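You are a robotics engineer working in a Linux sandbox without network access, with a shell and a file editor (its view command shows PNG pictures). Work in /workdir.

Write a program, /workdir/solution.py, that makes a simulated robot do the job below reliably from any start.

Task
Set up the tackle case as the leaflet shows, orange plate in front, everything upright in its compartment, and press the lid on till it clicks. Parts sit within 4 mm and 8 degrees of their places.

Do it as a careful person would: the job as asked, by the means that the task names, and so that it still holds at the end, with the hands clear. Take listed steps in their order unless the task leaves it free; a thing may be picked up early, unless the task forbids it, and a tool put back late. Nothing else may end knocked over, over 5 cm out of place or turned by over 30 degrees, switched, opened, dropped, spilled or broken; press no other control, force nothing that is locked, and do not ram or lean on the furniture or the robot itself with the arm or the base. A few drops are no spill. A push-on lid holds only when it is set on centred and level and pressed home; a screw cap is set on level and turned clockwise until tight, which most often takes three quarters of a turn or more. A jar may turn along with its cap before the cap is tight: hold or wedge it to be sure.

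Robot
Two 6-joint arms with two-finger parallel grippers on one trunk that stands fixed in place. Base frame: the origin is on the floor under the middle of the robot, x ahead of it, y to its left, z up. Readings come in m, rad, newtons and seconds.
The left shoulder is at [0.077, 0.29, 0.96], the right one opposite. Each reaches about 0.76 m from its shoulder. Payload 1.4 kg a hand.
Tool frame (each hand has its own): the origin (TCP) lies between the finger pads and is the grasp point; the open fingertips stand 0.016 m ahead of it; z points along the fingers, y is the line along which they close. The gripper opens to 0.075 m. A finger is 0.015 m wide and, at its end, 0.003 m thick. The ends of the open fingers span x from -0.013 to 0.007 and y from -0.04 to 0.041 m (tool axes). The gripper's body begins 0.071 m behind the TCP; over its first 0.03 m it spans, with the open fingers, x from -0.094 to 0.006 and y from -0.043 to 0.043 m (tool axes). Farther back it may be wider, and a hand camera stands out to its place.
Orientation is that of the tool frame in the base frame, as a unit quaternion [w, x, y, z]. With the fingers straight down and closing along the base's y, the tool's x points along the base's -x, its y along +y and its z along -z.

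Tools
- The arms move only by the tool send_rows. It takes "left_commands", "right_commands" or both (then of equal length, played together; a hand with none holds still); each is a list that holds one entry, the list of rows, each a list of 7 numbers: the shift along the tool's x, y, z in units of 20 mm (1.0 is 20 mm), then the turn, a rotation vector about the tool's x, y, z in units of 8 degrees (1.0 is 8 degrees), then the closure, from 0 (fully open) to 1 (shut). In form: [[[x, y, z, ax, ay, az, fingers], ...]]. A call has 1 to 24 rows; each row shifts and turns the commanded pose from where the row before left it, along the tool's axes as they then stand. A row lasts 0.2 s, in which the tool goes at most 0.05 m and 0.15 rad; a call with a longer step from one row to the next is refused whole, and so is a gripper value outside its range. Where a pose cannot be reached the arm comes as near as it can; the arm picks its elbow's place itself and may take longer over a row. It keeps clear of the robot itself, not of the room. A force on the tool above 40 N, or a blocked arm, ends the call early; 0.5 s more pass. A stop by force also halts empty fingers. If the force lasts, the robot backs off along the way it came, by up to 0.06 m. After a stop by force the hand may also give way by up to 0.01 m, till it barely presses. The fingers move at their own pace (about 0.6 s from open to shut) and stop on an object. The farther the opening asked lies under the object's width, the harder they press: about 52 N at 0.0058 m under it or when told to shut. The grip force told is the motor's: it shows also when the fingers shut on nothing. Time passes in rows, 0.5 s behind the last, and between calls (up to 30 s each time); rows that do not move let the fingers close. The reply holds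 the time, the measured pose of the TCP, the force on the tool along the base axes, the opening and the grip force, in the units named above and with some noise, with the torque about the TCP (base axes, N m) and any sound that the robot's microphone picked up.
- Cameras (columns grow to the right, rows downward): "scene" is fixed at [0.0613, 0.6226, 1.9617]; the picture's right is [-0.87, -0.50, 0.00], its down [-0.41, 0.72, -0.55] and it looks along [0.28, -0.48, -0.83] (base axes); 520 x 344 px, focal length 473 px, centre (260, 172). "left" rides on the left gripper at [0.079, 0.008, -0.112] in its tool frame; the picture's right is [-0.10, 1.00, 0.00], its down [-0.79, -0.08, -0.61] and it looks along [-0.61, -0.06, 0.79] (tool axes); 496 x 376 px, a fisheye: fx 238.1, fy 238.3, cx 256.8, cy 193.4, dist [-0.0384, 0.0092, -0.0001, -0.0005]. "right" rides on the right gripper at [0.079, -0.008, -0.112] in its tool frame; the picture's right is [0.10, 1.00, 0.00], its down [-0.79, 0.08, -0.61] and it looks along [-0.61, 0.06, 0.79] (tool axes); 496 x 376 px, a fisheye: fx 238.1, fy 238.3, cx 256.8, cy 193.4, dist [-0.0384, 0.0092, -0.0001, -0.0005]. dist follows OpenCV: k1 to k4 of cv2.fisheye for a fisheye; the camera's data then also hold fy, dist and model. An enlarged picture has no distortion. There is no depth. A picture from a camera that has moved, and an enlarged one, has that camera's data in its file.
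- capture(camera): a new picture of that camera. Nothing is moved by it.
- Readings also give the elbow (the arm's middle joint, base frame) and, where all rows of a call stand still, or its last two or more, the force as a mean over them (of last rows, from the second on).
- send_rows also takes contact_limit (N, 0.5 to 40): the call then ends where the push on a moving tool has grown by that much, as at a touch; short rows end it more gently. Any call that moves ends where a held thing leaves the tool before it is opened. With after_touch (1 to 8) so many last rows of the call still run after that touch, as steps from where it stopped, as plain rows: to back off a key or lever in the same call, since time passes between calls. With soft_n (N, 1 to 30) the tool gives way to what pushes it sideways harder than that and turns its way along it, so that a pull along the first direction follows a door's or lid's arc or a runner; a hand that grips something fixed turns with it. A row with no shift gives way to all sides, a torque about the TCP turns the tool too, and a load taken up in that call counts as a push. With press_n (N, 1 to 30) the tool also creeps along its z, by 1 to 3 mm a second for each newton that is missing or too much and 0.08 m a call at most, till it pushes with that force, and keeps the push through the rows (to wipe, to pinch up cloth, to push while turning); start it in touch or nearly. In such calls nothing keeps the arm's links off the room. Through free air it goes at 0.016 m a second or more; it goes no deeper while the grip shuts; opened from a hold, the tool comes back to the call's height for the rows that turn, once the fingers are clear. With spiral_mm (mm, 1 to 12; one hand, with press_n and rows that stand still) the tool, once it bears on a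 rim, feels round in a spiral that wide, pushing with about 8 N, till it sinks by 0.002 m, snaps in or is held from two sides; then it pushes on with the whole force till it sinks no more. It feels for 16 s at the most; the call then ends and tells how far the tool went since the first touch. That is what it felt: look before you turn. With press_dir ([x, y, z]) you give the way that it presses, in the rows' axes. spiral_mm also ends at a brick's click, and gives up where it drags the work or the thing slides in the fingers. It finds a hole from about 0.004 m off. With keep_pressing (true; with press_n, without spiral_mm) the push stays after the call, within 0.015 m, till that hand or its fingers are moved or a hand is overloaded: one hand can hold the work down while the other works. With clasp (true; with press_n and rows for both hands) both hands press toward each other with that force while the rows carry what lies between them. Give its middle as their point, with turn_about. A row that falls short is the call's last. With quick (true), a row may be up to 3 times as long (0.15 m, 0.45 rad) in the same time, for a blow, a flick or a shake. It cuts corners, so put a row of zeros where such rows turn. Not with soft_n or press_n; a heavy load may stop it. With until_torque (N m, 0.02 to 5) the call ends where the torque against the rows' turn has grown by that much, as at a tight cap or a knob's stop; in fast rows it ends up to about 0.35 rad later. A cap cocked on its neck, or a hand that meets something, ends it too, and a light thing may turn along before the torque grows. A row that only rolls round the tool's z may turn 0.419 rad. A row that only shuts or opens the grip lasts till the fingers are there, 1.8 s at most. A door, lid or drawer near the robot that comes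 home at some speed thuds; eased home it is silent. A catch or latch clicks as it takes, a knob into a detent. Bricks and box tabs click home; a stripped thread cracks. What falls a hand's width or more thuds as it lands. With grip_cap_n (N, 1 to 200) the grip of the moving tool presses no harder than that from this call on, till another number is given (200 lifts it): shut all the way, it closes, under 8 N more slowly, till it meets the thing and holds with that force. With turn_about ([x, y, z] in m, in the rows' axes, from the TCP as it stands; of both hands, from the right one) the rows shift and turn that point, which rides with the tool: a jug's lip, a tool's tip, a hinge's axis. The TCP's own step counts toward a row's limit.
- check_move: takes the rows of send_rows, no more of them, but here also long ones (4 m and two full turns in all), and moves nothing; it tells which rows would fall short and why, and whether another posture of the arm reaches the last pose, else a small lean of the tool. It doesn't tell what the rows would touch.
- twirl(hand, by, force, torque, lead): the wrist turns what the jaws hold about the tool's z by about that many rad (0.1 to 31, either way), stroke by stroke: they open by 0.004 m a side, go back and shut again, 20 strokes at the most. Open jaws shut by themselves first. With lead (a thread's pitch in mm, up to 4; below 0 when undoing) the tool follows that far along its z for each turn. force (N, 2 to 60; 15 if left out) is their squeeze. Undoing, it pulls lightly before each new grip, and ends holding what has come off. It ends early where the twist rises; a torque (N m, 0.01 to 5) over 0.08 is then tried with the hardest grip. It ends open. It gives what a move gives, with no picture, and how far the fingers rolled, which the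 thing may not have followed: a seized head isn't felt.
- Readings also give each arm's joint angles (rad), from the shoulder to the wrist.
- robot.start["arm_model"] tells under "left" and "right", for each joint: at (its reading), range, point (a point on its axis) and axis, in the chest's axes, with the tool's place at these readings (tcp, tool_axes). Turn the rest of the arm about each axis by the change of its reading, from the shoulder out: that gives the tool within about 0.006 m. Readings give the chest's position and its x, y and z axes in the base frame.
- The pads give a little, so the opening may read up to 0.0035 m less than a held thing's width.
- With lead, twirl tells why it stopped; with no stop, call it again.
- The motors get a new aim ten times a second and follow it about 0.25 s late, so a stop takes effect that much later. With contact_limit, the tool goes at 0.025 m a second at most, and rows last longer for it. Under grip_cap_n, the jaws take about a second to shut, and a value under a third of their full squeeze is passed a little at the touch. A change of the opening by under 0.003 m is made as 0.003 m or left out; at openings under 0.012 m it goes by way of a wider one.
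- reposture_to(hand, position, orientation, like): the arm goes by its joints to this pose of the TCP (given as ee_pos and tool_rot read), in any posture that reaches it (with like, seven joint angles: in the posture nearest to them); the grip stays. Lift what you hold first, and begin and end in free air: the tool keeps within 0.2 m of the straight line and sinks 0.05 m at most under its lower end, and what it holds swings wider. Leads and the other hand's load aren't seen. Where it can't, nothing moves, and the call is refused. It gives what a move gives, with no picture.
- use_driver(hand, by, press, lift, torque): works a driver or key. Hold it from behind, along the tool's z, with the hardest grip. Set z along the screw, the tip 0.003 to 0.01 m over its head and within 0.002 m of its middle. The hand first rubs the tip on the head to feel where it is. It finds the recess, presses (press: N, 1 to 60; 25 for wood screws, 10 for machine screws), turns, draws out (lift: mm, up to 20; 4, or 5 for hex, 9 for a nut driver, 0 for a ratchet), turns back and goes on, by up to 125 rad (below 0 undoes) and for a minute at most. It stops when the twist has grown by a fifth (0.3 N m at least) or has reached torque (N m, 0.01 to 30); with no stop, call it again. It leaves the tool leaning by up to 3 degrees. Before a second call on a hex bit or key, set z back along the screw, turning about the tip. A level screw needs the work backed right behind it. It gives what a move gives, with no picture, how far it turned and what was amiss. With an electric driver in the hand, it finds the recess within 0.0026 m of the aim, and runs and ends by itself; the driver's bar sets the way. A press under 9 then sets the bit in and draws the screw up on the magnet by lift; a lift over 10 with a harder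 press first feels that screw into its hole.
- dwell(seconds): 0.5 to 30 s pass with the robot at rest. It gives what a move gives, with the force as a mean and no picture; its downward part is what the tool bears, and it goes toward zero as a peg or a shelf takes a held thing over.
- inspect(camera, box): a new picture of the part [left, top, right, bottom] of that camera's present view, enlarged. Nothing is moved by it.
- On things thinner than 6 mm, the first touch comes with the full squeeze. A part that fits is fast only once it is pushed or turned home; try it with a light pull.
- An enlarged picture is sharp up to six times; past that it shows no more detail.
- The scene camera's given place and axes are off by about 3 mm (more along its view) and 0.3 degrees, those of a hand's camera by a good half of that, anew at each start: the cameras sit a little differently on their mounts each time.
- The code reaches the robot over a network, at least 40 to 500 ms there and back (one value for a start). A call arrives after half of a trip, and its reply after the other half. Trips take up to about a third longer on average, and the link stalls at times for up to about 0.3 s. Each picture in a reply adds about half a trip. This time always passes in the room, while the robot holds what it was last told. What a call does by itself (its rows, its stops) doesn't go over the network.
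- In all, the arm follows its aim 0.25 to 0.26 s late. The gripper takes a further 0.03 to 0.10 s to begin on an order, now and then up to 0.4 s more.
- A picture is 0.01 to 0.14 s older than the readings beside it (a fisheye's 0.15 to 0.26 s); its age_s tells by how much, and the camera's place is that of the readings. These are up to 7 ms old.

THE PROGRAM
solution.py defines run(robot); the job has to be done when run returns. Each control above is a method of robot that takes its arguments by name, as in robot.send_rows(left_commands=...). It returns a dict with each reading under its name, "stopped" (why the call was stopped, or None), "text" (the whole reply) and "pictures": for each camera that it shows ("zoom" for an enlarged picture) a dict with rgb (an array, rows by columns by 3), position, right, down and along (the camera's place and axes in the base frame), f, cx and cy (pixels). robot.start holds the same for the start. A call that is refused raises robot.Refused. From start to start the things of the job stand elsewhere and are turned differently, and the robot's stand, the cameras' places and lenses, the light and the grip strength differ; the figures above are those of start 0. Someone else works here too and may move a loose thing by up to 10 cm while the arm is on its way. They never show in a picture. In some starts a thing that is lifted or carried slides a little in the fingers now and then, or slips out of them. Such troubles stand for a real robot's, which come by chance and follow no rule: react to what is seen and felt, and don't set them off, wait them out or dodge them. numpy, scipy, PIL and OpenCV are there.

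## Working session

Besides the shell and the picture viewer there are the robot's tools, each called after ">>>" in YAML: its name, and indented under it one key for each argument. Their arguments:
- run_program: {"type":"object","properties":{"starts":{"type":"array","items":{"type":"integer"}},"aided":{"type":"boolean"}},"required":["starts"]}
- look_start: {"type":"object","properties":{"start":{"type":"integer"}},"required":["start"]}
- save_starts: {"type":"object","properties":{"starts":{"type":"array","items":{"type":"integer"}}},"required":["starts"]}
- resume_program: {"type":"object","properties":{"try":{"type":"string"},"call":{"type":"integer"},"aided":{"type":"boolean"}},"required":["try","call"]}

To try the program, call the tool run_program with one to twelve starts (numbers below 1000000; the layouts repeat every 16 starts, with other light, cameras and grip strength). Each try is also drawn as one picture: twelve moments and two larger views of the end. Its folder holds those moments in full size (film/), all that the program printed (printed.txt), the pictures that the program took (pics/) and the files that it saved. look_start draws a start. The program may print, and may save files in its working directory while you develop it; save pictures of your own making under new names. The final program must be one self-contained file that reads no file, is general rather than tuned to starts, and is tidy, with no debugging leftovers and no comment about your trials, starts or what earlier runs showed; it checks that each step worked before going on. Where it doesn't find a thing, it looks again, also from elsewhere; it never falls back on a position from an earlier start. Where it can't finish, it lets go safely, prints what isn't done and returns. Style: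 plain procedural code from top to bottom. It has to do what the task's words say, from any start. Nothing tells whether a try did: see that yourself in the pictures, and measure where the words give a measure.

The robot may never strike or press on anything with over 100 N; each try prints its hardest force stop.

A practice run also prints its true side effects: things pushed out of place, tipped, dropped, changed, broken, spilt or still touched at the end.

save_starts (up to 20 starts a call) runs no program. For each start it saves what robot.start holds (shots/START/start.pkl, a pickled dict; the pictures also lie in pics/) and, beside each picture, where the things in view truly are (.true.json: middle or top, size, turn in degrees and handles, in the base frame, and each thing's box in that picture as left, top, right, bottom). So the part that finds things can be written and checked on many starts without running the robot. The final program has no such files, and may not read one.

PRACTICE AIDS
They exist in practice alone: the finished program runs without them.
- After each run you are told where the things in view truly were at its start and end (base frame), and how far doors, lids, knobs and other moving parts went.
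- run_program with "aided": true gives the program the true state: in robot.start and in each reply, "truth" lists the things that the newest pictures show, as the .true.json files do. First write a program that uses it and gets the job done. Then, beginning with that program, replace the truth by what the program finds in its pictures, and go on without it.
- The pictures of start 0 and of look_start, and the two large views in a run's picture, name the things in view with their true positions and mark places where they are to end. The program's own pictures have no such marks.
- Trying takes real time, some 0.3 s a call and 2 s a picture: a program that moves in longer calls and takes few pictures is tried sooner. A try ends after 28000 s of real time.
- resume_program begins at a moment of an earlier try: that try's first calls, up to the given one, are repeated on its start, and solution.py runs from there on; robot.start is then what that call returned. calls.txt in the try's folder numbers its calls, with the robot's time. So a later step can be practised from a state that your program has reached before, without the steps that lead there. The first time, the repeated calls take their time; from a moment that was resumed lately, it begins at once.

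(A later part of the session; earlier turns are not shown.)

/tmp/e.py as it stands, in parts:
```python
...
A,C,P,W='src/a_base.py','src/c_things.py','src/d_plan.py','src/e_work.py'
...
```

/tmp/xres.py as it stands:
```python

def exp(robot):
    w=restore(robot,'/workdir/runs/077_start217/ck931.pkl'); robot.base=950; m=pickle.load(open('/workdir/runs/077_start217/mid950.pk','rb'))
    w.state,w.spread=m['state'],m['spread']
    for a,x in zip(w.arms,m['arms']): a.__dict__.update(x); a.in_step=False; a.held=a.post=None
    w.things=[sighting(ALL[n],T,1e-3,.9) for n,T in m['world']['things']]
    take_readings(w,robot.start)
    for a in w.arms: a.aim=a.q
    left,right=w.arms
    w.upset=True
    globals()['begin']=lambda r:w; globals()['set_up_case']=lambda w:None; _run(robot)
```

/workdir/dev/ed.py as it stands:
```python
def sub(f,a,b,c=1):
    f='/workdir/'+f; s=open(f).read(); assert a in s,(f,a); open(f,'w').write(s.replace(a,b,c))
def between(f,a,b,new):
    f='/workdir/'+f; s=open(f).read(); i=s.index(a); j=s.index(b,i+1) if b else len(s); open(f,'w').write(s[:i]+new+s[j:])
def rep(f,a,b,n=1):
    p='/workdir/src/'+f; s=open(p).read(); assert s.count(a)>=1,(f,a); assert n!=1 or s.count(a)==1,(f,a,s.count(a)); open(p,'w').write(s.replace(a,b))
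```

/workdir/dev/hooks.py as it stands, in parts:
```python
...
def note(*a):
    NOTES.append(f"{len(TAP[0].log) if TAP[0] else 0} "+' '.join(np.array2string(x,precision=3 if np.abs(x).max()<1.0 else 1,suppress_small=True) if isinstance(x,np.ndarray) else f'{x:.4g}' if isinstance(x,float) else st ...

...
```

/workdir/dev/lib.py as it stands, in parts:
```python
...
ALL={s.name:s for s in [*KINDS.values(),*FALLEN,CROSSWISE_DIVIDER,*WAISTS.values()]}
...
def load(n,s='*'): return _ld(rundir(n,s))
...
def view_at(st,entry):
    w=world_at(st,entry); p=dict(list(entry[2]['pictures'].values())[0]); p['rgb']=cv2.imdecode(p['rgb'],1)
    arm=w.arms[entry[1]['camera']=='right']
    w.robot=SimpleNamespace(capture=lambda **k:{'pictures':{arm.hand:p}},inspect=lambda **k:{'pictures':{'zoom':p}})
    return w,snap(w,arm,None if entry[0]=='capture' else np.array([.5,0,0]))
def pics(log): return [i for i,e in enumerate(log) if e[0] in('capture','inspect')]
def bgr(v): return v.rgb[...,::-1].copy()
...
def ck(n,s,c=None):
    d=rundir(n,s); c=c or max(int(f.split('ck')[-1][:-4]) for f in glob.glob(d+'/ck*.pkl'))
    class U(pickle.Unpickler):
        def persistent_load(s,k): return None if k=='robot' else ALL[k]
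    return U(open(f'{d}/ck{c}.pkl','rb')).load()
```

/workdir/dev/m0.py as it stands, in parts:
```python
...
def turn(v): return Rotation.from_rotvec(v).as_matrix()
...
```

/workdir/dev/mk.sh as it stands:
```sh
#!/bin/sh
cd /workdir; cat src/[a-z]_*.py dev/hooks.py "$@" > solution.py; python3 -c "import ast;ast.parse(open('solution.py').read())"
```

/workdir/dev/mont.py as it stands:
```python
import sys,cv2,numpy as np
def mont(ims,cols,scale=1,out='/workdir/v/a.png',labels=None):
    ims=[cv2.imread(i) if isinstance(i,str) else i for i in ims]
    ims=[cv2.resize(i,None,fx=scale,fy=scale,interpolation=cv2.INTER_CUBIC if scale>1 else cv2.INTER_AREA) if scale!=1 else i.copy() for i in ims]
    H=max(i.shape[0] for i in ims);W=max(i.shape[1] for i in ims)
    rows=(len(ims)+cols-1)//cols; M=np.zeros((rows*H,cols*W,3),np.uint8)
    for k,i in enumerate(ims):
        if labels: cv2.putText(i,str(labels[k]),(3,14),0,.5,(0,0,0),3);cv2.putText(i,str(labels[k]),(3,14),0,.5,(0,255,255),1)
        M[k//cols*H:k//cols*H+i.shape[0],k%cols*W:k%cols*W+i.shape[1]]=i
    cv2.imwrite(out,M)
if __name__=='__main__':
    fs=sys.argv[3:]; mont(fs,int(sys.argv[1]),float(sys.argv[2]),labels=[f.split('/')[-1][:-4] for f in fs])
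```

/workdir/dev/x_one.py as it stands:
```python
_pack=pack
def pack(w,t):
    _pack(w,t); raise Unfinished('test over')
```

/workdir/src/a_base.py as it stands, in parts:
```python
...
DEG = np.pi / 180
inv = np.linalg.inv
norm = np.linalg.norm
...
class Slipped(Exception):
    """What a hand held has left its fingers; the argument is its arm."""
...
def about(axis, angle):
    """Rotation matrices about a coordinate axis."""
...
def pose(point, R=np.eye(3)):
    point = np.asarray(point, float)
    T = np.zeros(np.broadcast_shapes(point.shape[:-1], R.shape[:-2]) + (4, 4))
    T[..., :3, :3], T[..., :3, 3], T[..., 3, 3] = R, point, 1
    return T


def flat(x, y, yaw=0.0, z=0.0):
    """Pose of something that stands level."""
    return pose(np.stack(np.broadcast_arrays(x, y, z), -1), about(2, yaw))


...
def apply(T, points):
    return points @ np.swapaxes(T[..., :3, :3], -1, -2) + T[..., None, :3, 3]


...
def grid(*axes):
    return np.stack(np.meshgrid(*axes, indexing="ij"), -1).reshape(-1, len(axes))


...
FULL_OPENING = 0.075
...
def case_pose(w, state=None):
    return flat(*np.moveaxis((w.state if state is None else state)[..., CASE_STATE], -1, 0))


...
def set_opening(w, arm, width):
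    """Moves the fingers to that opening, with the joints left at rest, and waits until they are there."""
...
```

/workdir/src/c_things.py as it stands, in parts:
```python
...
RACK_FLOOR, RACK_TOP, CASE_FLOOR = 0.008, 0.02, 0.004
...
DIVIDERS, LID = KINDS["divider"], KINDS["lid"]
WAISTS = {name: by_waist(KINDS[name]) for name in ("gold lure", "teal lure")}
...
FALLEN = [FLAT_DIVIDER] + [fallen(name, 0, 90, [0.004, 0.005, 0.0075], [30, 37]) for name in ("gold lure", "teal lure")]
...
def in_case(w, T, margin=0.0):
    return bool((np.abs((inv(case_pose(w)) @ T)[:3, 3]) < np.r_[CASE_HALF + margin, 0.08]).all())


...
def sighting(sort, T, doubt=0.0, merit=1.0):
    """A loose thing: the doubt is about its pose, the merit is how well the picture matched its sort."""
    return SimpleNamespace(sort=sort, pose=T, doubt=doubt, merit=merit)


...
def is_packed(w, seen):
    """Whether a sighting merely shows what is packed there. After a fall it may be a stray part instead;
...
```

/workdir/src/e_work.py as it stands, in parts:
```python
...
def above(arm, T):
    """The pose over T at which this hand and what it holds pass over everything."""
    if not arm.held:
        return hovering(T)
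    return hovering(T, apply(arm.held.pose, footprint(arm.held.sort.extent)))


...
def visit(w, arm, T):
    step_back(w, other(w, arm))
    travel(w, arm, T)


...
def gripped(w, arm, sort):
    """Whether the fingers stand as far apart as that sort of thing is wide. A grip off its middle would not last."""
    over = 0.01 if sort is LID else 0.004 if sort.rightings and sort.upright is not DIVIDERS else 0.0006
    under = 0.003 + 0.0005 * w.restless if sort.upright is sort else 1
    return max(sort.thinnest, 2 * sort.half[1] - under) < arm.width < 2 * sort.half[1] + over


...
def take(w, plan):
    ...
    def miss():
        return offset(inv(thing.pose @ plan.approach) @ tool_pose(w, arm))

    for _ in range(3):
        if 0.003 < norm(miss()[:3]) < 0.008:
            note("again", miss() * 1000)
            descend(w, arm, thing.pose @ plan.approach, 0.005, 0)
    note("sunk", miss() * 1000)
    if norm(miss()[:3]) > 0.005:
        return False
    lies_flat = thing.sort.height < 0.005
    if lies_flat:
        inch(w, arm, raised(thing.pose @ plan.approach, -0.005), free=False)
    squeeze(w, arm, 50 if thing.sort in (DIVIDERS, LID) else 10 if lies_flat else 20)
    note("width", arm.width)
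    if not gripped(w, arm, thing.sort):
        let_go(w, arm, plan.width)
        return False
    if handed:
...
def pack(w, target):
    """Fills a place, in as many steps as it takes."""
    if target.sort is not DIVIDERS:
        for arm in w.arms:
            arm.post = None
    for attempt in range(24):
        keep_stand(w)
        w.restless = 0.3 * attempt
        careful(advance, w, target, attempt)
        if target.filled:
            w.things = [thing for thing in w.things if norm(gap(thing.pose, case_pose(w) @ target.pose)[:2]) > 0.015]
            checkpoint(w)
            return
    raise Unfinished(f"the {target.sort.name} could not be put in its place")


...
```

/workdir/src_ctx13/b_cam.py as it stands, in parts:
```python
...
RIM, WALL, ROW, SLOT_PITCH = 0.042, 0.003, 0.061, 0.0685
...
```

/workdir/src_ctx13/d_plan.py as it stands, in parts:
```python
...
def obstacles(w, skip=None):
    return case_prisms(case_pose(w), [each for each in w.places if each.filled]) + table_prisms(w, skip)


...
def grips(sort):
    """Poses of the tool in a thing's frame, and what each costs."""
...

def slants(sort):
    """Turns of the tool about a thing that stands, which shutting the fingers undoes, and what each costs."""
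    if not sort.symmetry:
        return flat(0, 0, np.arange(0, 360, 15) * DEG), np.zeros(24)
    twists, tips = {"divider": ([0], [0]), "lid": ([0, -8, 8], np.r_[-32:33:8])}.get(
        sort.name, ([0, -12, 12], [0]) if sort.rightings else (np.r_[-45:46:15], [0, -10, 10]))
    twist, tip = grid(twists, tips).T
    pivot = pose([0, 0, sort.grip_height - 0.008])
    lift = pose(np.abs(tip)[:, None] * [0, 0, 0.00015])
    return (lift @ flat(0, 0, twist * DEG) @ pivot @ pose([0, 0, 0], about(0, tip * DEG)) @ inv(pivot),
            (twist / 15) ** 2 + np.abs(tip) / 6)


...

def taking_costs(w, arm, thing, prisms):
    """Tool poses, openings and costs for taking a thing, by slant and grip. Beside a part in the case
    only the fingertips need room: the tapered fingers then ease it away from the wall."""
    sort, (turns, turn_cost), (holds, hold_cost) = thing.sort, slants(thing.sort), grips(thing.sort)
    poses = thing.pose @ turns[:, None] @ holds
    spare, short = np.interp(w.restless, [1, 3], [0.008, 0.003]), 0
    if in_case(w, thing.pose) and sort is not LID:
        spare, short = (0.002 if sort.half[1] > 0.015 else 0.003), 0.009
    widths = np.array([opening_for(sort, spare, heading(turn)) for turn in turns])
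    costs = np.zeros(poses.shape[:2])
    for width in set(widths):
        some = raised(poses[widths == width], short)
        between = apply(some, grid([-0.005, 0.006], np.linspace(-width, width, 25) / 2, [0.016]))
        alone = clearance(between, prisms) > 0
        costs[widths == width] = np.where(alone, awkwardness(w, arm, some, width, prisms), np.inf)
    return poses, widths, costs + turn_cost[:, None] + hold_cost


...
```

View /workdir/v/a.png

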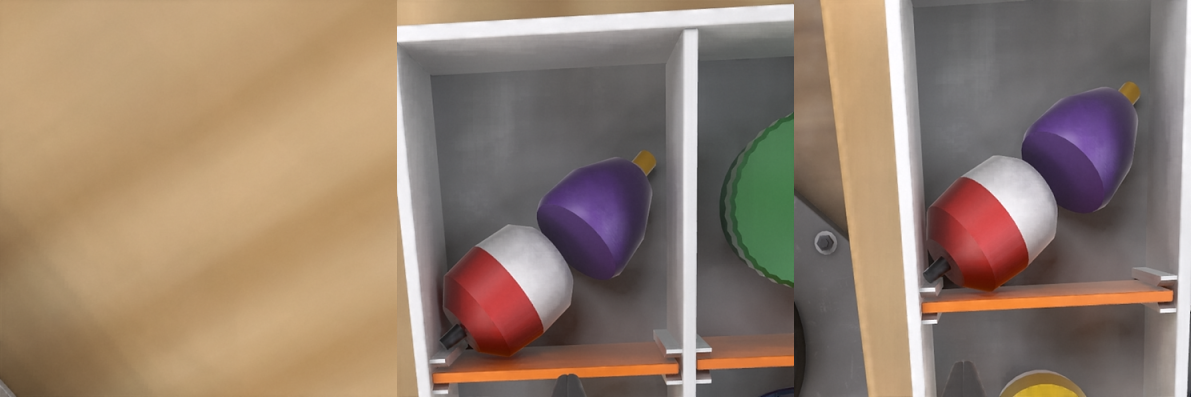

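```bash
cd /workdir/dev; cat > q53.py <<'E'
from lib import *
w=ck(75,201); w.things=[]; w.restless=0; w.upset=True
for p in w.places: p.filled=p.sort is not LID
rng=np.random.default_rng(0)
def trial(name,idx,n=60):
    sort=ALL[name]; pl=w.places[idx]; pl.filled=False; res=[]
    pts=np.vstack([s for _,s in sort.parts])
    for k in range(n):
        yaw=rng.uniform(0,2*np.pi); P=apply(flat(0,0,yaw),pts)[:,:2]
        hx,hy=0.029,(0.0335 if idx>11 else 0.067)
        lo,hi=-np.array([hx,hy])-P.min(0),np.array([hx,hy])-P.max(0)
        xy=np.clip(rng.uniform(-1.6,1.6,2)*(hi-lo)/2+(hi+lo)/2,lo,hi); touch=int(((xy==lo)|(xy==hi)).sum())
        T=case_pose(w)@flat(*(pl.pose[:2,3]+xy),yaw,CASE_FLOOR); th=sighting(sort,T); w.things=[th]
        c=min(taking_costs(w,a,th,obstacles(w,th))[2].min() for a in w.arms); res.append((touch,c))
    pl.filled=True; r=np.array(res)
    print(name,idx,' '.join(f'touch{t}: {np.isfinite(r[r[:,0]==t,1]).sum()}/{(r[:,0]==t).sum()}' for t in range(3)),'median cost',np.median(r[np.isfinite(r[:,1]),1]).round(1))
if __name__=='__main__':
  for name,idx in(('purple weight at 116, 0',15),('pink weight at 116, 0',14),('red bobber at 84, 0',12),('purple weight',15),('purple weight at 116, 0',7)): trial(name,idx)
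E
time python3 q53.py; grep -n "def hand_parts" -A22 ../src/b_cam.py
```

```text
purple weight at 116, 0 15 touch0: 8/21 touch1: 2/28 touch2: 0/11 median cost 2.8
pink weight at 116, 0 14 touch0: 9/25 touch1: 3/24 touch2: 0/11 median cost 3.3
red bobber at 84, 0 12 touch0: 10/25 touch1: 2/29 touch2: 0/6 median cost 3.4
purple weight 15 touch0: 27/28 touch1: 18/26 touch2: 0/6 median cost 3.2
purple weight at 116, 0 7 touch0: 10/28 touch1: 2/25 touch2: 0/7 median cost 1.6
22:def hand_parts(width):
23-    """The hand as convex point sets in the tool frame: two lower fingers, two upper ones, body, camera."""
24-    lower = [(0.006, 0.016, 0.003), (-0.005, 0.016, 0.003), (0.007, -0.024, 0.010), (-0.045, -0.024, 0.010)]
25-    upper = lower[2:] + [(-0.094, -0.05, 0.022), (-0.094, -0.071, 0.022), (0.007, -0.071, 0.022)]
26-    parts = [np.array([[x, side * (width / 2 + y), z] for x, z, thick in profile for y in (0, thick)])
27-             for profile in (lower, upper) for side in (-1, 1)]
28-    camera = [(0.101, -0.123), (0.088, -0.106), (0.084, -0.136), (0.0, -0.11), (0.0, -0.15)]
29-    return parts + [block([-0.094, 0.007], [-0.045, 0.045], [-0.17, -0.068]),
30-                    np.array([[x, y, z] for x, z in camera for y in (-0.02, 0.02)])]
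31-
32-
33-RIM, WALL, ROW, SLOT_PITCH = 0.042, 0.003, 0.061, 0.0685
34-CASE_HALF = np.array([0.093, 0.14])
35-
36-
37-def rim_points():
38-    """Points along the top of the case's walls, the walls' directions there, and each point's wall."""
39-    long_walls = grid(ROW * np.arange(-1.5, 2), np.linspace(-0.132, 0.132, 45))
40-    across = grid(ROW * np.arange(-1, 2), np.linspace(-0.024, 0.024, 11)).sum(1)
41-    ends = grid([WALL / 2 - CASE_HALF[1], CASE_HALF[1] - WALL / 2], across)[:, ::-1]
42-    wall = np.repeat(np.arange(6), [45] * 4 + [33] * 2)
43-    heights = RIM - 0.0008 - 0.001 * np.isin(wall, (1, 2))
44-    return np.c_[np.vstack([long_walls, ends]), heights], np.eye(3)[(wall < 4) * 1], wall
real	1m28.045s
user	1m26.589s
sys	0m1.624s
```

```bash
cd /workdir/dev; python3 - <<'E'
from ed import *
between('src/d_plan.py','def slants(sort):','def taking_costs(','''def slants(sort, penned):
    """Turns of the tool about a thing that stands, which shutting the fingers undoes, and what each costs.
    A round part penned in the case may be gripped any way round, or pried from a wall by a tipped finger."""
    pried = penned and not sort.upright.symmetry
    if not sort.symmetry:
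        twists, tips = np.arange(0, 360, 15), [0]
    elif sort.rightings:
        twists, tips = np.arange(-90, 90, 15) if pried else [0, -12, 12], [0]
    else:
        twists, tips = {"divider": ([0], [0]), "lid": ([0, -8, 8], np.r_[-32:33:8])}.get(
            sort.name, (np.r_[-45:46:15], [0, -10, 10]))
    twist, tip = grid(twists, [0, -11, 11] if pried else tips).T
    pivot = pose([0, 0, sort.grip_height - 0.008])
    tipping = flat(0, -0.00065 * tip * pried, 0, 0.00015 * np.abs(tip)) @ pivot @ pose([0, 0, 0], about(0, tip * DEG))
    return (flat(0, 0, twist * DEG) @ tipping @ inv(pivot),
            (twist / 15) ** 2 * (sort.symmetry > 0) + np.abs(tip) * (4 if pried else 1 / 6))


def opening_for(sort, gap_each_side, twist=0.0):
    if sort.upright.symmetry:
        across = (2 * sort.half[1] + 0.022 * abs(np.sin(twist))) / abs(np.cos(twist))
    else:
        across = round(2 * norm(sort.half * [np.sin(twist), np.cos(twist)]), 4)
    return min(across + 2 * gap_each_side, FULL_OPENING)


''')
rep('d_plan.py','''    sort, (turns, turn_cost), (holds, hold_cost) = thing.sort, slants(thing.sort), grips(thing.sort)
''','''    sort, penned = thing.sort, in_case(w, thing.pose) and thing.sort is not LID
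    (turns, turn_cost), (holds, hold_cost) = slants(sort, penned), grips(sort)
''')
rep('d_plan.py','''    if in_case(w, thing.pose) and sort is not LID:
''','''    if penned:
''')
rep('e_work.py','''    if norm(miss()[:3]) > 0.005:
        return False
''','''    if norm(miss()[:3]) > (0.015 if in_case(w, planned) and not thing.sort.upright.symmetry else 0.005):
        return False
''')
rep('e_work.py','''    over = 0.01 if sort is LID else 0.004 if sort.rightings and sort.upright is not DIVIDERS else 0.0006
''','''    over = 0.0006
    if sort is LID or (sort.rightings and sort.upright is not DIVIDERS):
        over = 0.004 if sort.upright.name in WAISTS else 0.01
''')
E
sed -i 's/n=60/n=30/' q53.py; time python3 q53.py; python3 -c "
from lib import *
for s in FALLEN: print(s.name,s.half,s.height,s.grip_height)"
```

```text
purple weight at 116, 0 15 touch0: 11/11 touch1: 15/15 touch2: 3/4 median cost 45.7
pink weight at 116, 0 14 touch0: 10/10 touch1: 13/13 touch2: 6/7 median cost 46.7
red bobber at 84, 0 12 touch0: 12/12 touch1: 13/13 touch2: 5/5 median cost 46.7
purple weight 15 touch0: 13/13 touch1: 11/11 touch2: 6/6 median cost 3.5
purple weight at 116, 0 7 touch0: 11/11 touch1: 16/16 touch2: 3/3 median cost 29.3
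divider at 90, 90 [0.018 0.029] 0.0020000000000000057 0.0115
gold lure at 90, 0 [0.042 0.007] 0.021 0.015500000000000002
teal lure at 90, 0 [0.042 0.007] 0.021 0.015500000000000002
green pot at 85, 0 [0.017 0.019] 0.03972549884377423 0.01963731858610299
green pot at 180, 0 [0.02  0.019] 0.024000000000000007 0.013000000000000005
black pot at 85, 0 [0.017 0.019] 0.03972549884377423 0.01963731858610299
black pot at 180, 0 [0.02  0.019] 0.024000000000000007 0.013000000000000005
red bobber at 84, 0 [0.021 0.013] 0.026901352417926072 0.013445449785799654
red bobber at 135, 0 [0.016 0.013] 0.0320319371877506 0.01619274528917194
yellow bobber at 84, 0 [0.021 0.013] 0.026901352417926072 0.013445449785799654
yellow bobber at 135, 0 [0.016 0.013] 0.0320319371877506 0.01619274528917194
pink weight at 116, 0 [0.016 0.013] 0.027337709671346917 0.01278659960391505
purple weight at 116, 0 [0.016 0.013] 0.027337709671346917 0.01278659960391505
real	4m47.631s
user	5m50.333s
sys	0m4.970s
```

```bash
cd /workdir/dev; python3 mid.py 77 217 950 "w.upset=True"
```

```text
(no output)
```

>>> resume_program:
  try: "077_start217"
  call: 950

```text
start 217: the program ran to its end; ended at 2249 s after 501 calls; force stops 0; side effects: none; picture: runs/079_start217/film.png
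truly, at the start (base frame, m): tackle case middle [0.563, -0.063, 0.761], turned 98.0 degrees; divider middle [0.428, -0.272, 0.766], turned -94.0 degrees; divider middle [0.425, -0.308, 0.766], turned -94.0 degrees; divider middle [0.422, -0.344, 0.766], turned -94.0 degrees; divider middle [0.42, -0.38, 0.766], turned -94.0 degrees; divider middle [0.417, -0.416, 0.766], turned -94.0 degrees; divider middle [0.414, -0.452, 0.766], turned -94.0 degrees; gold jigging lure middle [0.729, 0.24, 0.748], turned -27.0 degrees; teal jigging lure middle [0.612, 0.133, 0.748], turned 178.0 degrees; green bait pot middle [0.581, 0.321, 0.752], turned 98.0 degrees; blue line spool middle [0.444, 0.367, 0.749], turned 95.0 degrees; blue line spool middle [0.387, -0.121, 0.749], turned 88.0 degrees; black bait pot middle [0.595, 0.201, 0.752], turned 66.0 degrees; red bobber middle [0.384, -0.008, 0.757], turned 1.0 degrees; yellow bobber middle [0.503, 0.212, 0.757], turned 87.0 degrees; pink depth weight middle [0.453, 0.144, 0.755], turned 19.0 degrees
truly, at the end (base frame, m): tackle case middle [0.438, 0.021, 0.761], turned -92.0 degrees; divider middle [0.501, 0.019, 0.762], turned -92.0 degrees; divider middle [0.441, 0.09, 0.762], turned -92.0 degrees; divider middle [0.437, -0.048, 0.762], turned -92.0 degrees; divider middle [0.38, 0.091, 0.762], turned -92.0 degrees; divider middle [0.379, 0.023, 0.762], turned -92.0 degrees; divider middle [0.376, -0.046, 0.762], turned -92.0 degrees; gold jigging lure middle [0.502, 0.086, 0.752], turned -92.0 degrees; teal jigging lure middle [0.497, -0.051, 0.752], turned -92.0 degrees; green bait pot middle [0.443, 0.124, 0.756], turned 95.0 degrees; blue line spool middle [0.44, -0.012, 0.753], turned 74.0 degrees; blue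 line spool middle [0.444, 0.053, 0.753], turned 19.0 degrees; black bait pot middle [0.436, -0.083, 0.756], turned 85.0 degrees; red bobber middle [0.382, 0.126, 0.761], turned -4.0 degrees; yellow bobber middle [0.379, 0.057, 0.761], turned 40.0 degrees; pink depth weight middle [0.377, -0.011, 0.759], turned 34.0 degrees
```

```bash
cd /workdir/dev; grep -v "measure\|laid\|in place\| up " ../runs/079_start217/notes.txt | cut -c1-150 | head -60
```

```text
0 CK 950
5 closer [('purple weight at 116, 0', np.float64(0.86))]
9 closer []
9 aside red bobber at 84, 0 [0.363 0.107] None
13 closer [('red bobber at 135, 0', np.float64(0.71))]
13 aside red bobber at 135, 0 [0.362 0.107] ('left', array([0.39 , 0.234]), np.float64(48.0))
24 sunk [ 0.  -5.4 -6.  28.  -1.2 -1.7]
25 width 0.0259
26 SLIP [0.362 0.114 0.07 ]
40 closer [('red bobber at 135, 0', np.float64(0.75))]
40 aside red bobber at 135, 0 [0.362 0.11 ] ('left', array([0.39 , 0.264]), np.float64(48.8))
49 aside red bobber at 135, 0 [0.361 0.11 ] ('left', array([0.39 , 0.264]), np.float64(50.0))
57 aside red bobber at 135, 0 [0.36 0.11] ('left', array([0.39 , 0.234]), np.float64(54.8))
65 aside red bobber at 135, 0 [0.361 0.11 ] ('left', array([0.39 , 0.234]), np.float64(56.8))
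73 aside red bobber at 135, 0 [0.362 0.109] ('left', array([0.39 , 0.234]), np.float64(62.7))
84 again [ 1.7 -4.6 -4.  22.8 14.   0.8]
86 again [-0.5 -3.6 -1.9 16.6  5.4  1.6]
88 again [-0.9 -2.  -2.9  5.8  1.7 -0.3]
90 sunk [-0.5 -1.7 -3.   7.  -0.8  0.3]
91 width 0.0295
96 grip [ 0.4  0.7 -1.7 -0.8 -1.1  4.4]
107 right purple weight at 116, 0 [0.385 0.122] 44 None
107 right purple weight at 116, 0 [0.385 0.122] 44 None
107 right purple weight at 116, 0 [0.385 0.122] 44 ('left', array([0.42 , 0.342]), np.float64(54.0), 46)
107 aside purple weight at 116, 0 [0.385 0.122] ('left', array([0.51 , 0.324]), np.float64(10.2))
111 right purple weight at 116, 0 [0.384 0.122] 33 None
111 right purple weight at 116, 0 [0.384 0.122] 33 None
111 right purple weight at 116, 0 [0.384 0.122] 33 ('left', array([0.39 , 0.372]), np.float64(58.3), 42)
111 aside purple weight at 116, 0 [0.384 0.122] ('left', array([0.51 , 0.264]), np.float64(5.9))
121 sunk [-1.1 -0.4  0.2  1.7  0.6  1.1]
122 width 0.0265
127 grip [ 2.5 -0.4 -1.7 -1.9 -1.3 13.7]
143 closer [('purple weight at 116, 0', np.float64(0.9))]
143 right purple weight at 116, 0 [0.508 0.263] 123 None
143 right purple weight at 116, 0 [0.508 0.263] 123 ('left', array([0.45 , 0.281]), np.float64(3.5), 54)
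153 sunk [ 0.1  0.2 -0.4 -0.1  3.6  2.6]
154 width 0.0243
160 grip [ 0.6  0.1  0.1 -0.5  0.1 12.7]
176 closer [('purple weight', np.float64(0.84))]
176 pack purple weight ('left', array([0.451, 0.304]), np.float64(0.5), 20)
186 sunk [ 0.1 -0.3  0.6  0.5 -4.8  0.8]
187 width 0.0243
193 grip [-0.176  0.435  0.373 -0.014 -0.186 -0.591]
209 CK 1159
256 closer [('red bobber at 135, 0', np.float64(0.81))]
256 right red bobber at 135, 0 [0.384 0.235] -133 ('left', array([0.39 , 0.222]), np.float64(0.1), 18)
260 right red bobber at 135, 0 [0.384 0.234] -160 ('left', array([0.39 , 0.252]), np.float64(0.1), 14)
264 right red bobber at 135, 0 [0.384 0.234] -148 ('left', array([0.39 , 0.222]), np.float64(0.2), 22)
274 sunk [-0.1  0.4 -0.8 -2.4  4.4 -2.3]
275 width 0.0253
280 grip [-0.5 -0.3 -0.7  0.5  0.4  1.7]
296 closer [('red bobber at 84, 0', np.float64(0.99))]
296 right red bobber at 84, 0 [0.387 0.22 ] -93 None
296 right red bobber at 84, 0 [0.387 0.22 ] -93 ('left', array([0.39 , 0.251]), np.float64(3.7), 38)
307 sunk [ 0.4 -1.3 -0.  -0.5  5.1 -6.4]
308 width 0.0255
329 closer [('red bobber', np.float64(0.95))]
329 pack red bobber ('left', array([0.391, 0.266]), np.float64(0.3), 20)
339 sunk [-0.3  0.6  0.2  0.6  6.4 -0.2]
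340 width 0.0259
```

```bash
cd /workdir/dev; python3 mid.py 77 216 479 "w.upset=True" dev/x_one.py
```

```text
(no output)
```

>>> resume_program:
  try: "077_start216"
  call: 479

```text
start 216: the program ran to its end; ended at 821 s after 50 calls; force stops 0; side effects: none; picture: runs/080_start216/film.png
truly, at the start (base frame, m): tackle case middle [0.574, 0.047, 0.761], turned -86.0 degrees; divider middle [0.423, -0.224, 0.766], turned -90.0 degrees; divider middle [0.423, -0.26, 0.766], turned -90.0 degrees; divider middle [0.422, -0.296, 0.766], turned -90.0 degrees; divider middle [0.422, -0.332, 0.766], turned -90.0 degrees; divider middle [0.422, -0.368, 0.766], turned -90.0 degrees; divider middle [0.422, -0.404, 0.766], turned -90.0 degrees; gold jigging lure middle [0.726, 0.476, 0.748], turned 139.0 degrees; teal jigging lure middle [0.387, 0.245, 0.748], turned 72.0 degrees; green bait pot middle [0.42, 0.076, 0.752], turned 112.0 degrees; blue line spool middle [0.699, 0.288, 0.749], turned 148.0 degrees; blue line spool middle [0.422, -0.069, 0.749], turned 157.0 degrees; black bait pot middle [0.503, 0.402, 0.752], turned -4.0 degrees; red bobber middle [0.445, -0.162, 0.757], turned -60.0 degrees; yellow bobber middle [0.427, 0.367, 0.757], turned -153.0 degrees; pink depth weight middle [0.716, 0.153, 0.755], turned 18.0 degrees
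truly, at the end (base frame, m): tackle case middle [0.433, 0.04, 0.761], turned -88.0 degrees; divider middle [0.496, 0.042, 0.762], turned -88.0 degrees; divider middle [0.375, -0.031, 0.762], turned -88.0 degrees; divider middle [0.433, 0.108, 0.762], turned -88.0 degrees; divider middle [0.436, -0.029, 0.762], turned -88.0 degrees; divider middle [0.371, 0.106, 0.762], turned -88.0 degrees; divider middle [0.373, 0.038, 0.762], turned -88.0 degrees; gold jigging lure middle [0.491, 0.11, 0.752], turned -88.0 degrees; teal jigging lure middle [0.496, -0.029, 0.752], turned -88.0 degrees; green bait pot middle [0.387, 0.468, 0.752], turned 157.0 degrees; blue line spool middle [0.699, 0.288, 0.749], turned 148.0 degrees; blue line spool middle [0.39, -0.525, 0.749], turned 98.0 degrees; black bait pot middle [0.503, 0.402, 0.752], turned -4.0 degrees; red bobber middle [0.445, -0.162, 0.757], turned -60.0 degrees; yellow bobber middle [0.427, 0.367, 0.757], turned -153.0 degrees; pink depth weight middle [0.716, 0.153, 0.755], turned 18.0 degrees
Stopped: test over. Not in place: green pot, spool, spool, black pot, red bobber, yellow bobber, pink weight, purple weight, lid
```

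```bash
cd /workdir/dev; grep -v "measure\|laid\| up " ../runs/080_start216/notes.txt | cut -c1-150 | head -30; python3 mid.py 77 213 784 "w.upset=True" dev/x_one.py
```

```text
0 CK 479
5 closer [('teal lure', np.float64(0.96))]
10 closer [('teal lure', np.float64(0.95))]
10 pack teal lure ('left', array([0.43 , 0.118]), np.float64(2.8), 30)
21 sunk [ 1.3  0.8 -0.  -2.5  5.9  2.3]
22 width 0.0204
27 grip [-0.2  0.   0.3 -2.4  1.7  6. ]
48 in place teal lure [ 1.5 -0.7 -0.9  0.  -0.  -0.2] None
48 CK 527
```

>>> resume_program:
  try: "077_start213"
  call: 784

```text
start 213: the program ran to its end; ended at 1743 s after 252 calls; force stops 0; side effects: none; picture: runs/081_start213/film.png
truly, at the start (base frame, m): tackle case middle [0.55, -0.027, 0.761], turned -93.0 degrees; divider middle [0.37, -0.3, 0.766], turned -90.0 degrees; divider middle [0.37, -0.336, 0.766], turned -90.0 degrees; divider middle [0.37, -0.372, 0.766], turned -90.0 degrees; divider middle [0.37, -0.408, 0.766], turned -90.0 degrees; divider middle [0.37, -0.444, 0.766], turned -90.0 degrees; divider middle [0.37, -0.48, 0.766], turned -90.0 degrees; gold jigging lure middle [0.732, 0.192, 0.748], turned 174.0 degrees; teal jigging lure middle [0.373, 0.132, 0.748], turned -150.0 degrees; green bait pot middle [0.4, 0.018, 0.752], turned -116.0 degrees; blue line spool middle [0.43, 0.358, 0.749], turned -168.0 degrees; blue line spool middle [0.362, -0.198, 0.749], turned -180.0 degrees; black bait pot middle [0.519, 0.335, 0.752], turned -29.0 degrees; red bobber middle [0.308, -0.36, 0.757], turned 5.0 degrees; yellow bobber middle [0.551, 0.241, 0.757], turned -88.0 degrees; pink depth weight middle [0.607, 0.185, 0.755], turned 61.0 degrees
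truly, at the end (base frame, m): tackle case middle [0.441, -0.014, 0.761], turned -89.0 degrees; divider middle [0.503, -0.014, 0.762], turned -89.0 degrees; divider middle [0.382, -0.084, 0.762], turned -90.0 degrees; divider middle [0.441, 0.054, 0.762], turned -89.0 degrees; divider middle [0.38, 0.054, 0.762], turned -89.0 degrees; divider middle [0.442, -0.083, 0.762], turned -89.0 degrees; divider middle [0.381, -0.015, 0.762], turned -89.0 degrees; gold jigging lure middle [0.367, 0.213, 0.748], turned -135.0 degrees; teal jigging lure middle [0.504, -0.083, 0.752], turned -90.0 degrees; green bait pot middle [0.442, 0.088, 0.756], turned -55.0 degrees; blue line spool middle [0.441, 0.018, 0.753], turned 163.0 degrees; blue line spool middle [0.441, -0.046, 0.753], turned 105.0 degrees; black bait pot middle [0.441, -0.117, 0.756], turned -13.0 degrees; red bobber middle [0.38, 0.09, 0.761], turned 96.0 degrees; yellow bobber middle [0.38, 0.02, 0.761], turned -73.0 degrees; pink depth weight middle [0.381, -0.05, 0.759], turned -73.0 degrees
Stopped: test over. Not in place: gold lure, purple weight, lid
```

```bash
cd /workdir/dev; grep -v "measure\|laid\| up " ../runs/081_start213/notes.txt | cut -c1-150 | head -40
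```

```text
0 CK 784
5 closer []
11 closer [('pink weight at 116, 0', np.float64(0.73))]
11 right pink weight at 116, 0 [0.483 0.106] 104 None
11 right pink weight at 116, 0 [0.483 0.106] 104 None
11 right pink weight at 116, 0 [0.483 0.106] 104 None
11 aside pink weight at 116, 0 [0.483 0.106] ('left', array([0.39 , 0.216]), np.float64(47.7))
15 right pink weight at 116, 0 [0.487 0.102] 73 None
15 right pink weight at 116, 0 [0.487 0.102] 73 None
15 right pink weight at 116, 0 [0.487 0.102] 73 None
15 aside pink weight at 116, 0 [0.487 0.102] ('right', array([0.39 , 0.216]), np.float64(48.2))
35 closer [('pink weight at 116, 0', np.float64(0.63))]
35 right pink weight at 116, 0 [0.483 0.106] 0 None
35 right pink weight at 116, 0 [0.483 0.106] 0 None
35 right pink weight at 116, 0 [0.483 0.106] 0 None
35 aside pink weight at 116, 0 [0.483 0.106] None
40 closer [('pink weight at 116, 0', np.float64(0.69))]
40 right pink weight at 116, 0 [0.483 0.106] 105 None
40 right pink weight at 116, 0 [0.483 0.106] 105 None
40 right pink weight at 116, 0 [0.483 0.106] 105 None
40 aside pink weight at 116, 0 [0.483 0.106] ('left', array([0.39 , 0.216]), np.float64(47.3))
44 right pink weight at 116, 0 [0.488 0.103] 76 None
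44 right pink weight at 116, 0 [0.488 0.103] 76 None
44 right pink weight at 116, 0 [0.488 0.103] 76 None
44 aside pink weight at 116, 0 [0.488 0.103] ('right', array([0.39 , 0.216]), np.float64(49.0))
63 closer [('pink weight at 116, 0', np.float64(0.64))]
63 right pink weight at 116, 0 [0.483 0.106] 102 None
63 right pink weight at 116, 0 [0.483 0.106] 102 None
63 right pink weight at 116, 0 [0.483 0.106] 102 None
63 aside pink weight at 116, 0 [0.483 0.106] ('left', array([0.39 , 0.216]), np.float64(48.2))
68 right pink weight at 116, 0 [0.486 0.103] 92 None
68 right pink weight at 116, 0 [0.486 0.103] 92 None
68 right pink weight at 116, 0 [0.486 0.103] 92 None
68 aside pink weight at 116, 0 [0.486 0.103] ('left', array([0.39 , 0.216]), np.float64(47.7))
72 right pink weight at 116, 0 [0.488 0.103] 76 None
72 right pink weight at 116, 0 [0.488 0.103] 76 None
72 right pink weight at 116, 0 [0.488 0.103] 76 None
72 aside pink weight at 116, 0 [0.488 0.103] ('right', array([0.39 , 0.216]), np.float64(50.5))
79 aside gold lure [0.491 0.059] ('right', array([0.36 , 0.216]), np.float64(4.1))
89 sunk [ -1.5  -1.5  -0.6   3.7 -10.1  -8.3]
```

```bash
cd /workdir/dev; grep -v "laid\| up \|None$" ../runs/081_start213/notes.txt | cut -c1-130 | tail -n +20 | head -70;  python3 - <<'E'
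from lib import *
st,log=load(81,213); P=pics(log); Z=[i for i in P if log[i][0]=='inspect'][1:4]
mont([bgr(view_at(st,log[i])[1]) for i in Z],3,0.7)
E
```

```text
72 measure 0.62 0.54 0.82
72 aside pink weight at 116, 0 [0.488 0.103] ('right', array([0.39 , 0.216]), np.float64(50.5))
79 measure 0.96 0.75 0.89
79 aside gold lure [0.491 0.059] ('right', array([0.36 , 0.216]), np.float64(4.1))
83 measure 0.85 0.62 0.85
86 measure 0.93 0.46 1
89 sunk [ -1.5  -1.5  -0.6   3.7 -10.1  -8.3]
90 width 0.0202
95 measure 0.75 0.38 0.4
95 grip [ 3.2 -0.5  1.4 -0.4 -0.3  3.2]
113 closer [('pink weight at 116, 0', np.float64(0.63))]
113 right pink weight at 116, 0 [0.484 0.106] -142 ('right', array([ 0.45 , -0.192]), np.float64(57.6), 46)
113 aside pink weight at 116, 0 [0.484 0.106] ('left', array([0.39 , 0.336]), np.float64(45.8))
117 measure 0.82 0.59 0.99
117 right pink weight at 116, 0 [0.485 0.108] -159 ('right', array([ 0.48 , -0.307]), np.float64(58.5), 42)
117 aside pink weight at 116, 0 [0.485 0.108] ('left', array([0.42 , 0.336]), np.float64(45.1))
121 measure 0.88 0.56 0.94
124 measure 0.72 0.47 0.95
127 sunk [ -8.1   3.1 -13.4  -2.5 -15.6   0.3]
127 right pink weight at 116, 0 [0.485 0.107] -162 ('right', array([ 0.51 , -0.222]), np.float64(59.2), 46)
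127 aside pink weight at 116, 0 [0.485 0.107] ('left', array([0.42 , 0.336]), np.float64(44.9))
132 measure 0.69 0.54 0.99
132 right pink weight at 116, 0 [0.485 0.107] -154 ('right', array([ 0.45 , -0.222]), np.float64(58.3), 42)
132 aside pink weight at 116, 0 [0.485 0.107] ('left', array([0.42 , 0.336]), np.float64(45.0))
136 measure 0.67 0.55 0.97
136 right pink weight at 116, 0 [0.484 0.108] -145 ('right', array([ 0.48 , -0.252]), np.float64(54.8), 46)
136 aside pink weight at 116, 0 [0.484 0.108] ('left', array([0.42 , 0.336]), np.float64(46.2))
140 measure 0.64 0.52 0.98
143 measure 0.66 0.45 1
143 right pink weight at 116, 0 [0.483 0.107] -154 ('right', array([ 0.48 , -0.252]), np.float64(66.4), 46)
143 aside pink weight at 116, 0 [0.483 0.107] ('left', array([0.42 , 0.336]), np.float64(45.3))
148 measure 0.65 0.66 0.99
151 measure 0.75 0.62 0.94
154 again [  1.2   4.5  -5.  -11.9  -0.1  -4. ]
156 again [ 1.9  4.  -4.5 -9.8  3.7 -1. ]
158 again [  1.5   3.4  -1.1 -14.    3.7  -0.7]
160 sunk [ 1.9  1.5  2.1 -5.9  2.1 -1.3]
161 width 0.0281
166 measure 0.24 0.72 0.77
182 closer [('pink weight at 116, 0', np.float64(0.85))]
182 right pink weight at 116, 0 [0.417 0.333] 140 ('left', array([0.39 , 0.353]), np.float64(3.4), 54)
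186 measure 0.7 1 0.99
189 measure 0.75 1 0.98
192 again [-3.4  3.3 -0.4 -9.  -8.1 12. ]
194 sunk [-0.8  1.7  1.1 -5.1 -5.6  7.8]
195 width 0.0245
201 measure 0.86 0.59 0.74
201 grip [-1.3 -0.1  0.3  0.5 -1.1  4.2]
216 closer [('pink weight', np.float64(0.93))]
216 pack pink weight ('left', array([0.389, 0.372]), np.float64(0.6), 20)
220 measure 0.81 1 0.98
223 measure 0.82 1 0.99
226 sunk [-0.4  0.6 -0.   3.8  2.2  2.2]
227 width 0.0238
232 measure 0.94 0.63 0.96
232 grip [ 0.3  0.2 -0.2 -0.7  1.5 -0. ]
251 measure 1 1 0.95
251 CK 1035
```

View /workdir/v/a.png

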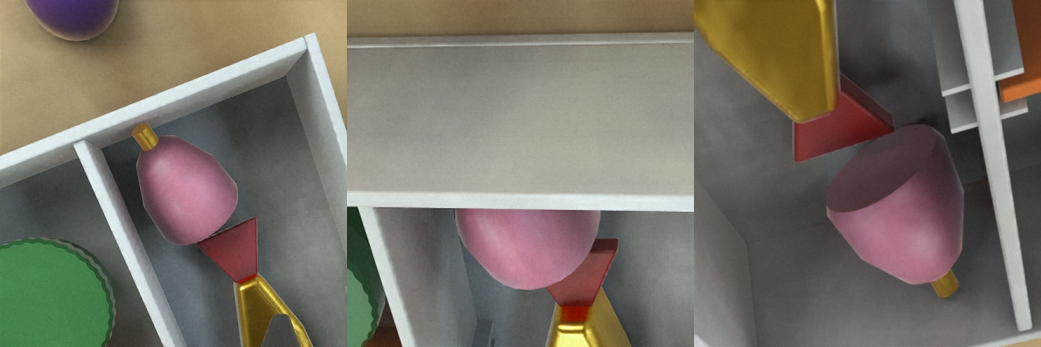

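```bash
cd /workdir/dev; python3 - <<'E'
from ed import *
rep('e_work.py','for attempt in range(24):','for attempt in range(32):')
E
cat > x_lid.py <<'E'

_press_on=press_on
DROPS=list(DROPS0)
def press_on(w,plan,target):
    if not DROPS: return _press_on(w,plan,target)
    dx,dy,yaw=DROPS.pop(0); arm=plan.arm
    T=case_pose(w)@flat(dx,dy*arm.side,yaw*DEG)@target.pose@plan.turn@inv(arm.held.pose)
    visit(w,arm,above(arm,T)); note('INJECT lid',dx,dy,yaw)
    arm.held=None; set_opening(w,arm,.022); raise Slipped(arm)
E
echo "DROPS0=[(0.003,0.004,2),(0.02,0.06,10),(-0.01,0.17,15),(0.0,0.22,-10)]" > /tmp/xd.py
cat res.py; grep CK ../runs/075_start203/notes.txt | tail -3;  grep CK ../runs/075_start205/notes.txt | tail -3; grep "pack lid" ../runs/075_start20[35]/notes.txt
```

```text
# res.py run:start:call ... [+xfile] -> solution.py that resumes from whichever of these checkpoints matches
import sys,os; from lib import *
out=[]; X=[a[1:] for a in sys.argv[1:] if a[0]=='+']
for a in sys.argv[1:]:
    if a[0]=='+': continue
    n,s,c=a.split(':'); d=rundir(n,s); f=f'{d}/ck{c}.key'
    if not os.path.exists(f):
        log=pickle.load(open(d+'/log.pkl','rb'))[1]; r=[e[2] for e in log[:int(c)] if 'left_joint angles' in e[2]][-1]
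        open(f,'w').write(repr([r['time']/300]+list(r['left_joint angles'])+list(r['right_joint angles'])))
    out.append((f'{d}/ck{c}.pkl',eval(open(f).read())))
open('/tmp/xres.py','w').write(f'''
CKS={out!r}
def resumed(robot):
    r=robot.start; k=np.r_[r['time']/300,r['left_joint angles'],r['right_joint angles']]
    w=restore(robot,min(CKS,key=lambda c:norm(k-c[1]))[0])
    for name,value in vars(FRESH()).items(): vars(w).setdefault(name,value)
    return w
def FRESH(): return SimpleNamespace(upset=False)
def exp(robot):
    w=resumed(robot); globals()['begin']=lambda r:w; globals()['set_up_case']=lambda w:None; _run(robot)
''')
os.system('/workdir/dev/mk.sh /tmp/xres.py '+' '.join(X))
698 CK 698
773 CK 773
804 CK 804
890 CK 890
929 CK 929
962 CK 962
../runs/075_start203/notes.txt:773 pack lid ('right', array([ 0.544, -0.462]), np.float64(0.0), 15)
../runs/075_start205/notes.txt:929 pack lid ('right', array([ 0.62 , -0.547]), np.float64(4.2), 25)
```

```bash
cd /workdir/dev; python3 res.py 75:203:773 +/tmp/xd.py +dev/x_lid.py
```

```text
(no output)
```

>>> resume_program:
  try: "075_start203"
  call: 773

```text
start 203: the program ran to its end; ended at 1761 s after 131 calls; force stops 0; side effects: none; picture: runs/082_start203/film.png
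truly, at the start (base frame, m): tackle case middle [0.545, -0.062, 0.761], turned -88.0 degrees; divider middle [0.341, -0.348, 0.766], turned -77.0 degrees; divider middle [0.349, -0.383, 0.766], turned -77.0 degrees; divider middle [0.358, -0.418, 0.766], turned -77.0 degrees; divider middle [0.366, -0.453, 0.766], turned -77.0 degrees; divider middle [0.375, -0.488, 0.766], turned -77.0 degrees; divider middle [0.383, -0.523, 0.766], turned -77.0 degrees; gold jigging lure middle [0.336, -0.022, 0.748], turned -79.0 degrees; teal jigging lure middle [0.354, 0.104, 0.748], turned -1.0 degrees; green bait pot middle [0.486, -0.274, 0.752], turned 0.0 degrees; blue line spool middle [0.384, 0.232, 0.749], turned -10.0 degrees; blue line spool middle [0.316, -0.175, 0.749], turned 78.0 degrees; black bait pot middle [0.615, 0.146, 0.752], turned 119.0 degrees; red bobber middle [0.413, -0.25, 0.757], turned -20.0 degrees; yellow bobber middle [0.414, 0.353, 0.757], turned -155.0 degrees; pink depth weight middle [0.394, -0.139, 0.755], turned -16.0 degrees
truly, at the end (base frame, m): tackle case middle [0.428, 0.014, 0.761], turned -84.0 degrees; divider middle [0.376, -0.06, 0.762], turned -84.0 degrees; divider middle [0.437, -0.054, 0.762], turned -84.0 degrees; divider middle [0.421, 0.082, 0.762], turned -84.0 degrees; divider middle [0.49, 0.021, 0.762], turned -83.0 degrees; divider middle [0.361, 0.075, 0.762], turned -84.0 degrees; divider middle [0.369, 0.007, 0.762], turned -84.0 degrees; gold jigging lure middle [0.482, 0.09, 0.752], turned -84.0 degrees; teal jigging lure middle [0.497, -0.048, 0.752], turned -84.0 degrees; green bait pot middle [0.417, 0.116, 0.756], turned 6.0 degrees; blue line spool middle [0.433, -0.017, 0.753], turned 11.0 degrees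; blue line spool middle [0.427, 0.046, 0.753], turned 145.0 degrees; black bait pot middle [0.439, -0.088, 0.756], turned 140.0 degrees; red bobber middle [0.357, 0.111, 0.761], turned -14.0 degrees; yellow bobber middle [0.365, 0.041, 0.761], turned 172.0 degrees; pink depth weight middle [0.372, -0.026, 0.759], turned -9.0 degrees
```

```bash
cd /workdir/dev; grep -v "laid\| up " ../runs/082_start203/notes.txt | cut -c1-130 | head -70
```

```text
0 CK 773
0 pack lid ('right', array([ 0.544, -0.462]), np.float64(0.0), 15)
5 measure 0.98 0.77 1
8 measure 0.99 0.75 1
11 sunk [-0.2  0.7 -2.  -4.4 -1.   0.4]
12 width 0.0136
16 INJECT lid 0.003 0.004 2
17 SLIP [0.437 0.008 0.091]
28 pack lid ('right', array([0.437, 0.006]), np.float64(0.1), 15)
34 measure 0.99 0.72 0.8
37 measure 0.98 0.76 0.89
40 sunk [-0.3 -0.3 -0.4 -3.   2.1  0.2]
41 width 0.0136
44 INJECT lid 0.02 0.06 10
45 SLIP [ 0.462 -0.043  0.093]
54 pack lid ('right', array([ 0.462, -0.043]), np.float64(0.1), 10)
58 measure 0.95 0.73 0.83
61 measure 0.96 0.76 0.83
64 sunk [-0.6  0.2 -1.5  3.3 -2.2 -2.5]
65 width 0.0136
68 INJECT lid -0.01 0.17 15
69 SLIP [ 0.442 -0.157  0.092]
75 pack lid ('right', array([ 0.445, -0.156]), np.float64(0.4), 20)
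80 measure 0.99 0.73 0.99
83 measure 1 0.76 1
86 sunk [-0.4 -0.5 -0.1  6.6 -2.7 -5.7]
87 width 0.0136
91 INJECT lid 0 0.22 -10
92 SLIP [ 0.458 -0.206  0.091]
98 pack lid ('right', array([ 0.466, -0.202]), np.float64(0.5), 20)
102 measure 0.99 0.74 0.92
105 measure 0.98 0.75 0.93
108 sunk [-1.  -0.5 -1.2  4.1  6.1 -2.7]
109 width 0.0136
114 measure 0.94 0.47 0.8
114 grip [0.66  0.596 0.401 0.04  0.018 0.913]
119 over [-2.4 -1.8 11.4 -0.4  4.  -3.7]
121 over [ 1.   0.9 15.7  6.5 -4.4 -3.6]
122 lid [-0.5 -0.4  7.2 -3.6  8.2 -3.8]
123 lid [-0.7  0.   0.8  5.6  1.8 -3.1]
123 TEXT heard: snap
124 pressed [-0.5  0.  -2.5 10.8 -5.3 -6. ]
129 CK 902
```

```bash
cd /workdir; dev/mk.sh; grep -c INJECT solution.py
```

```text
0
```

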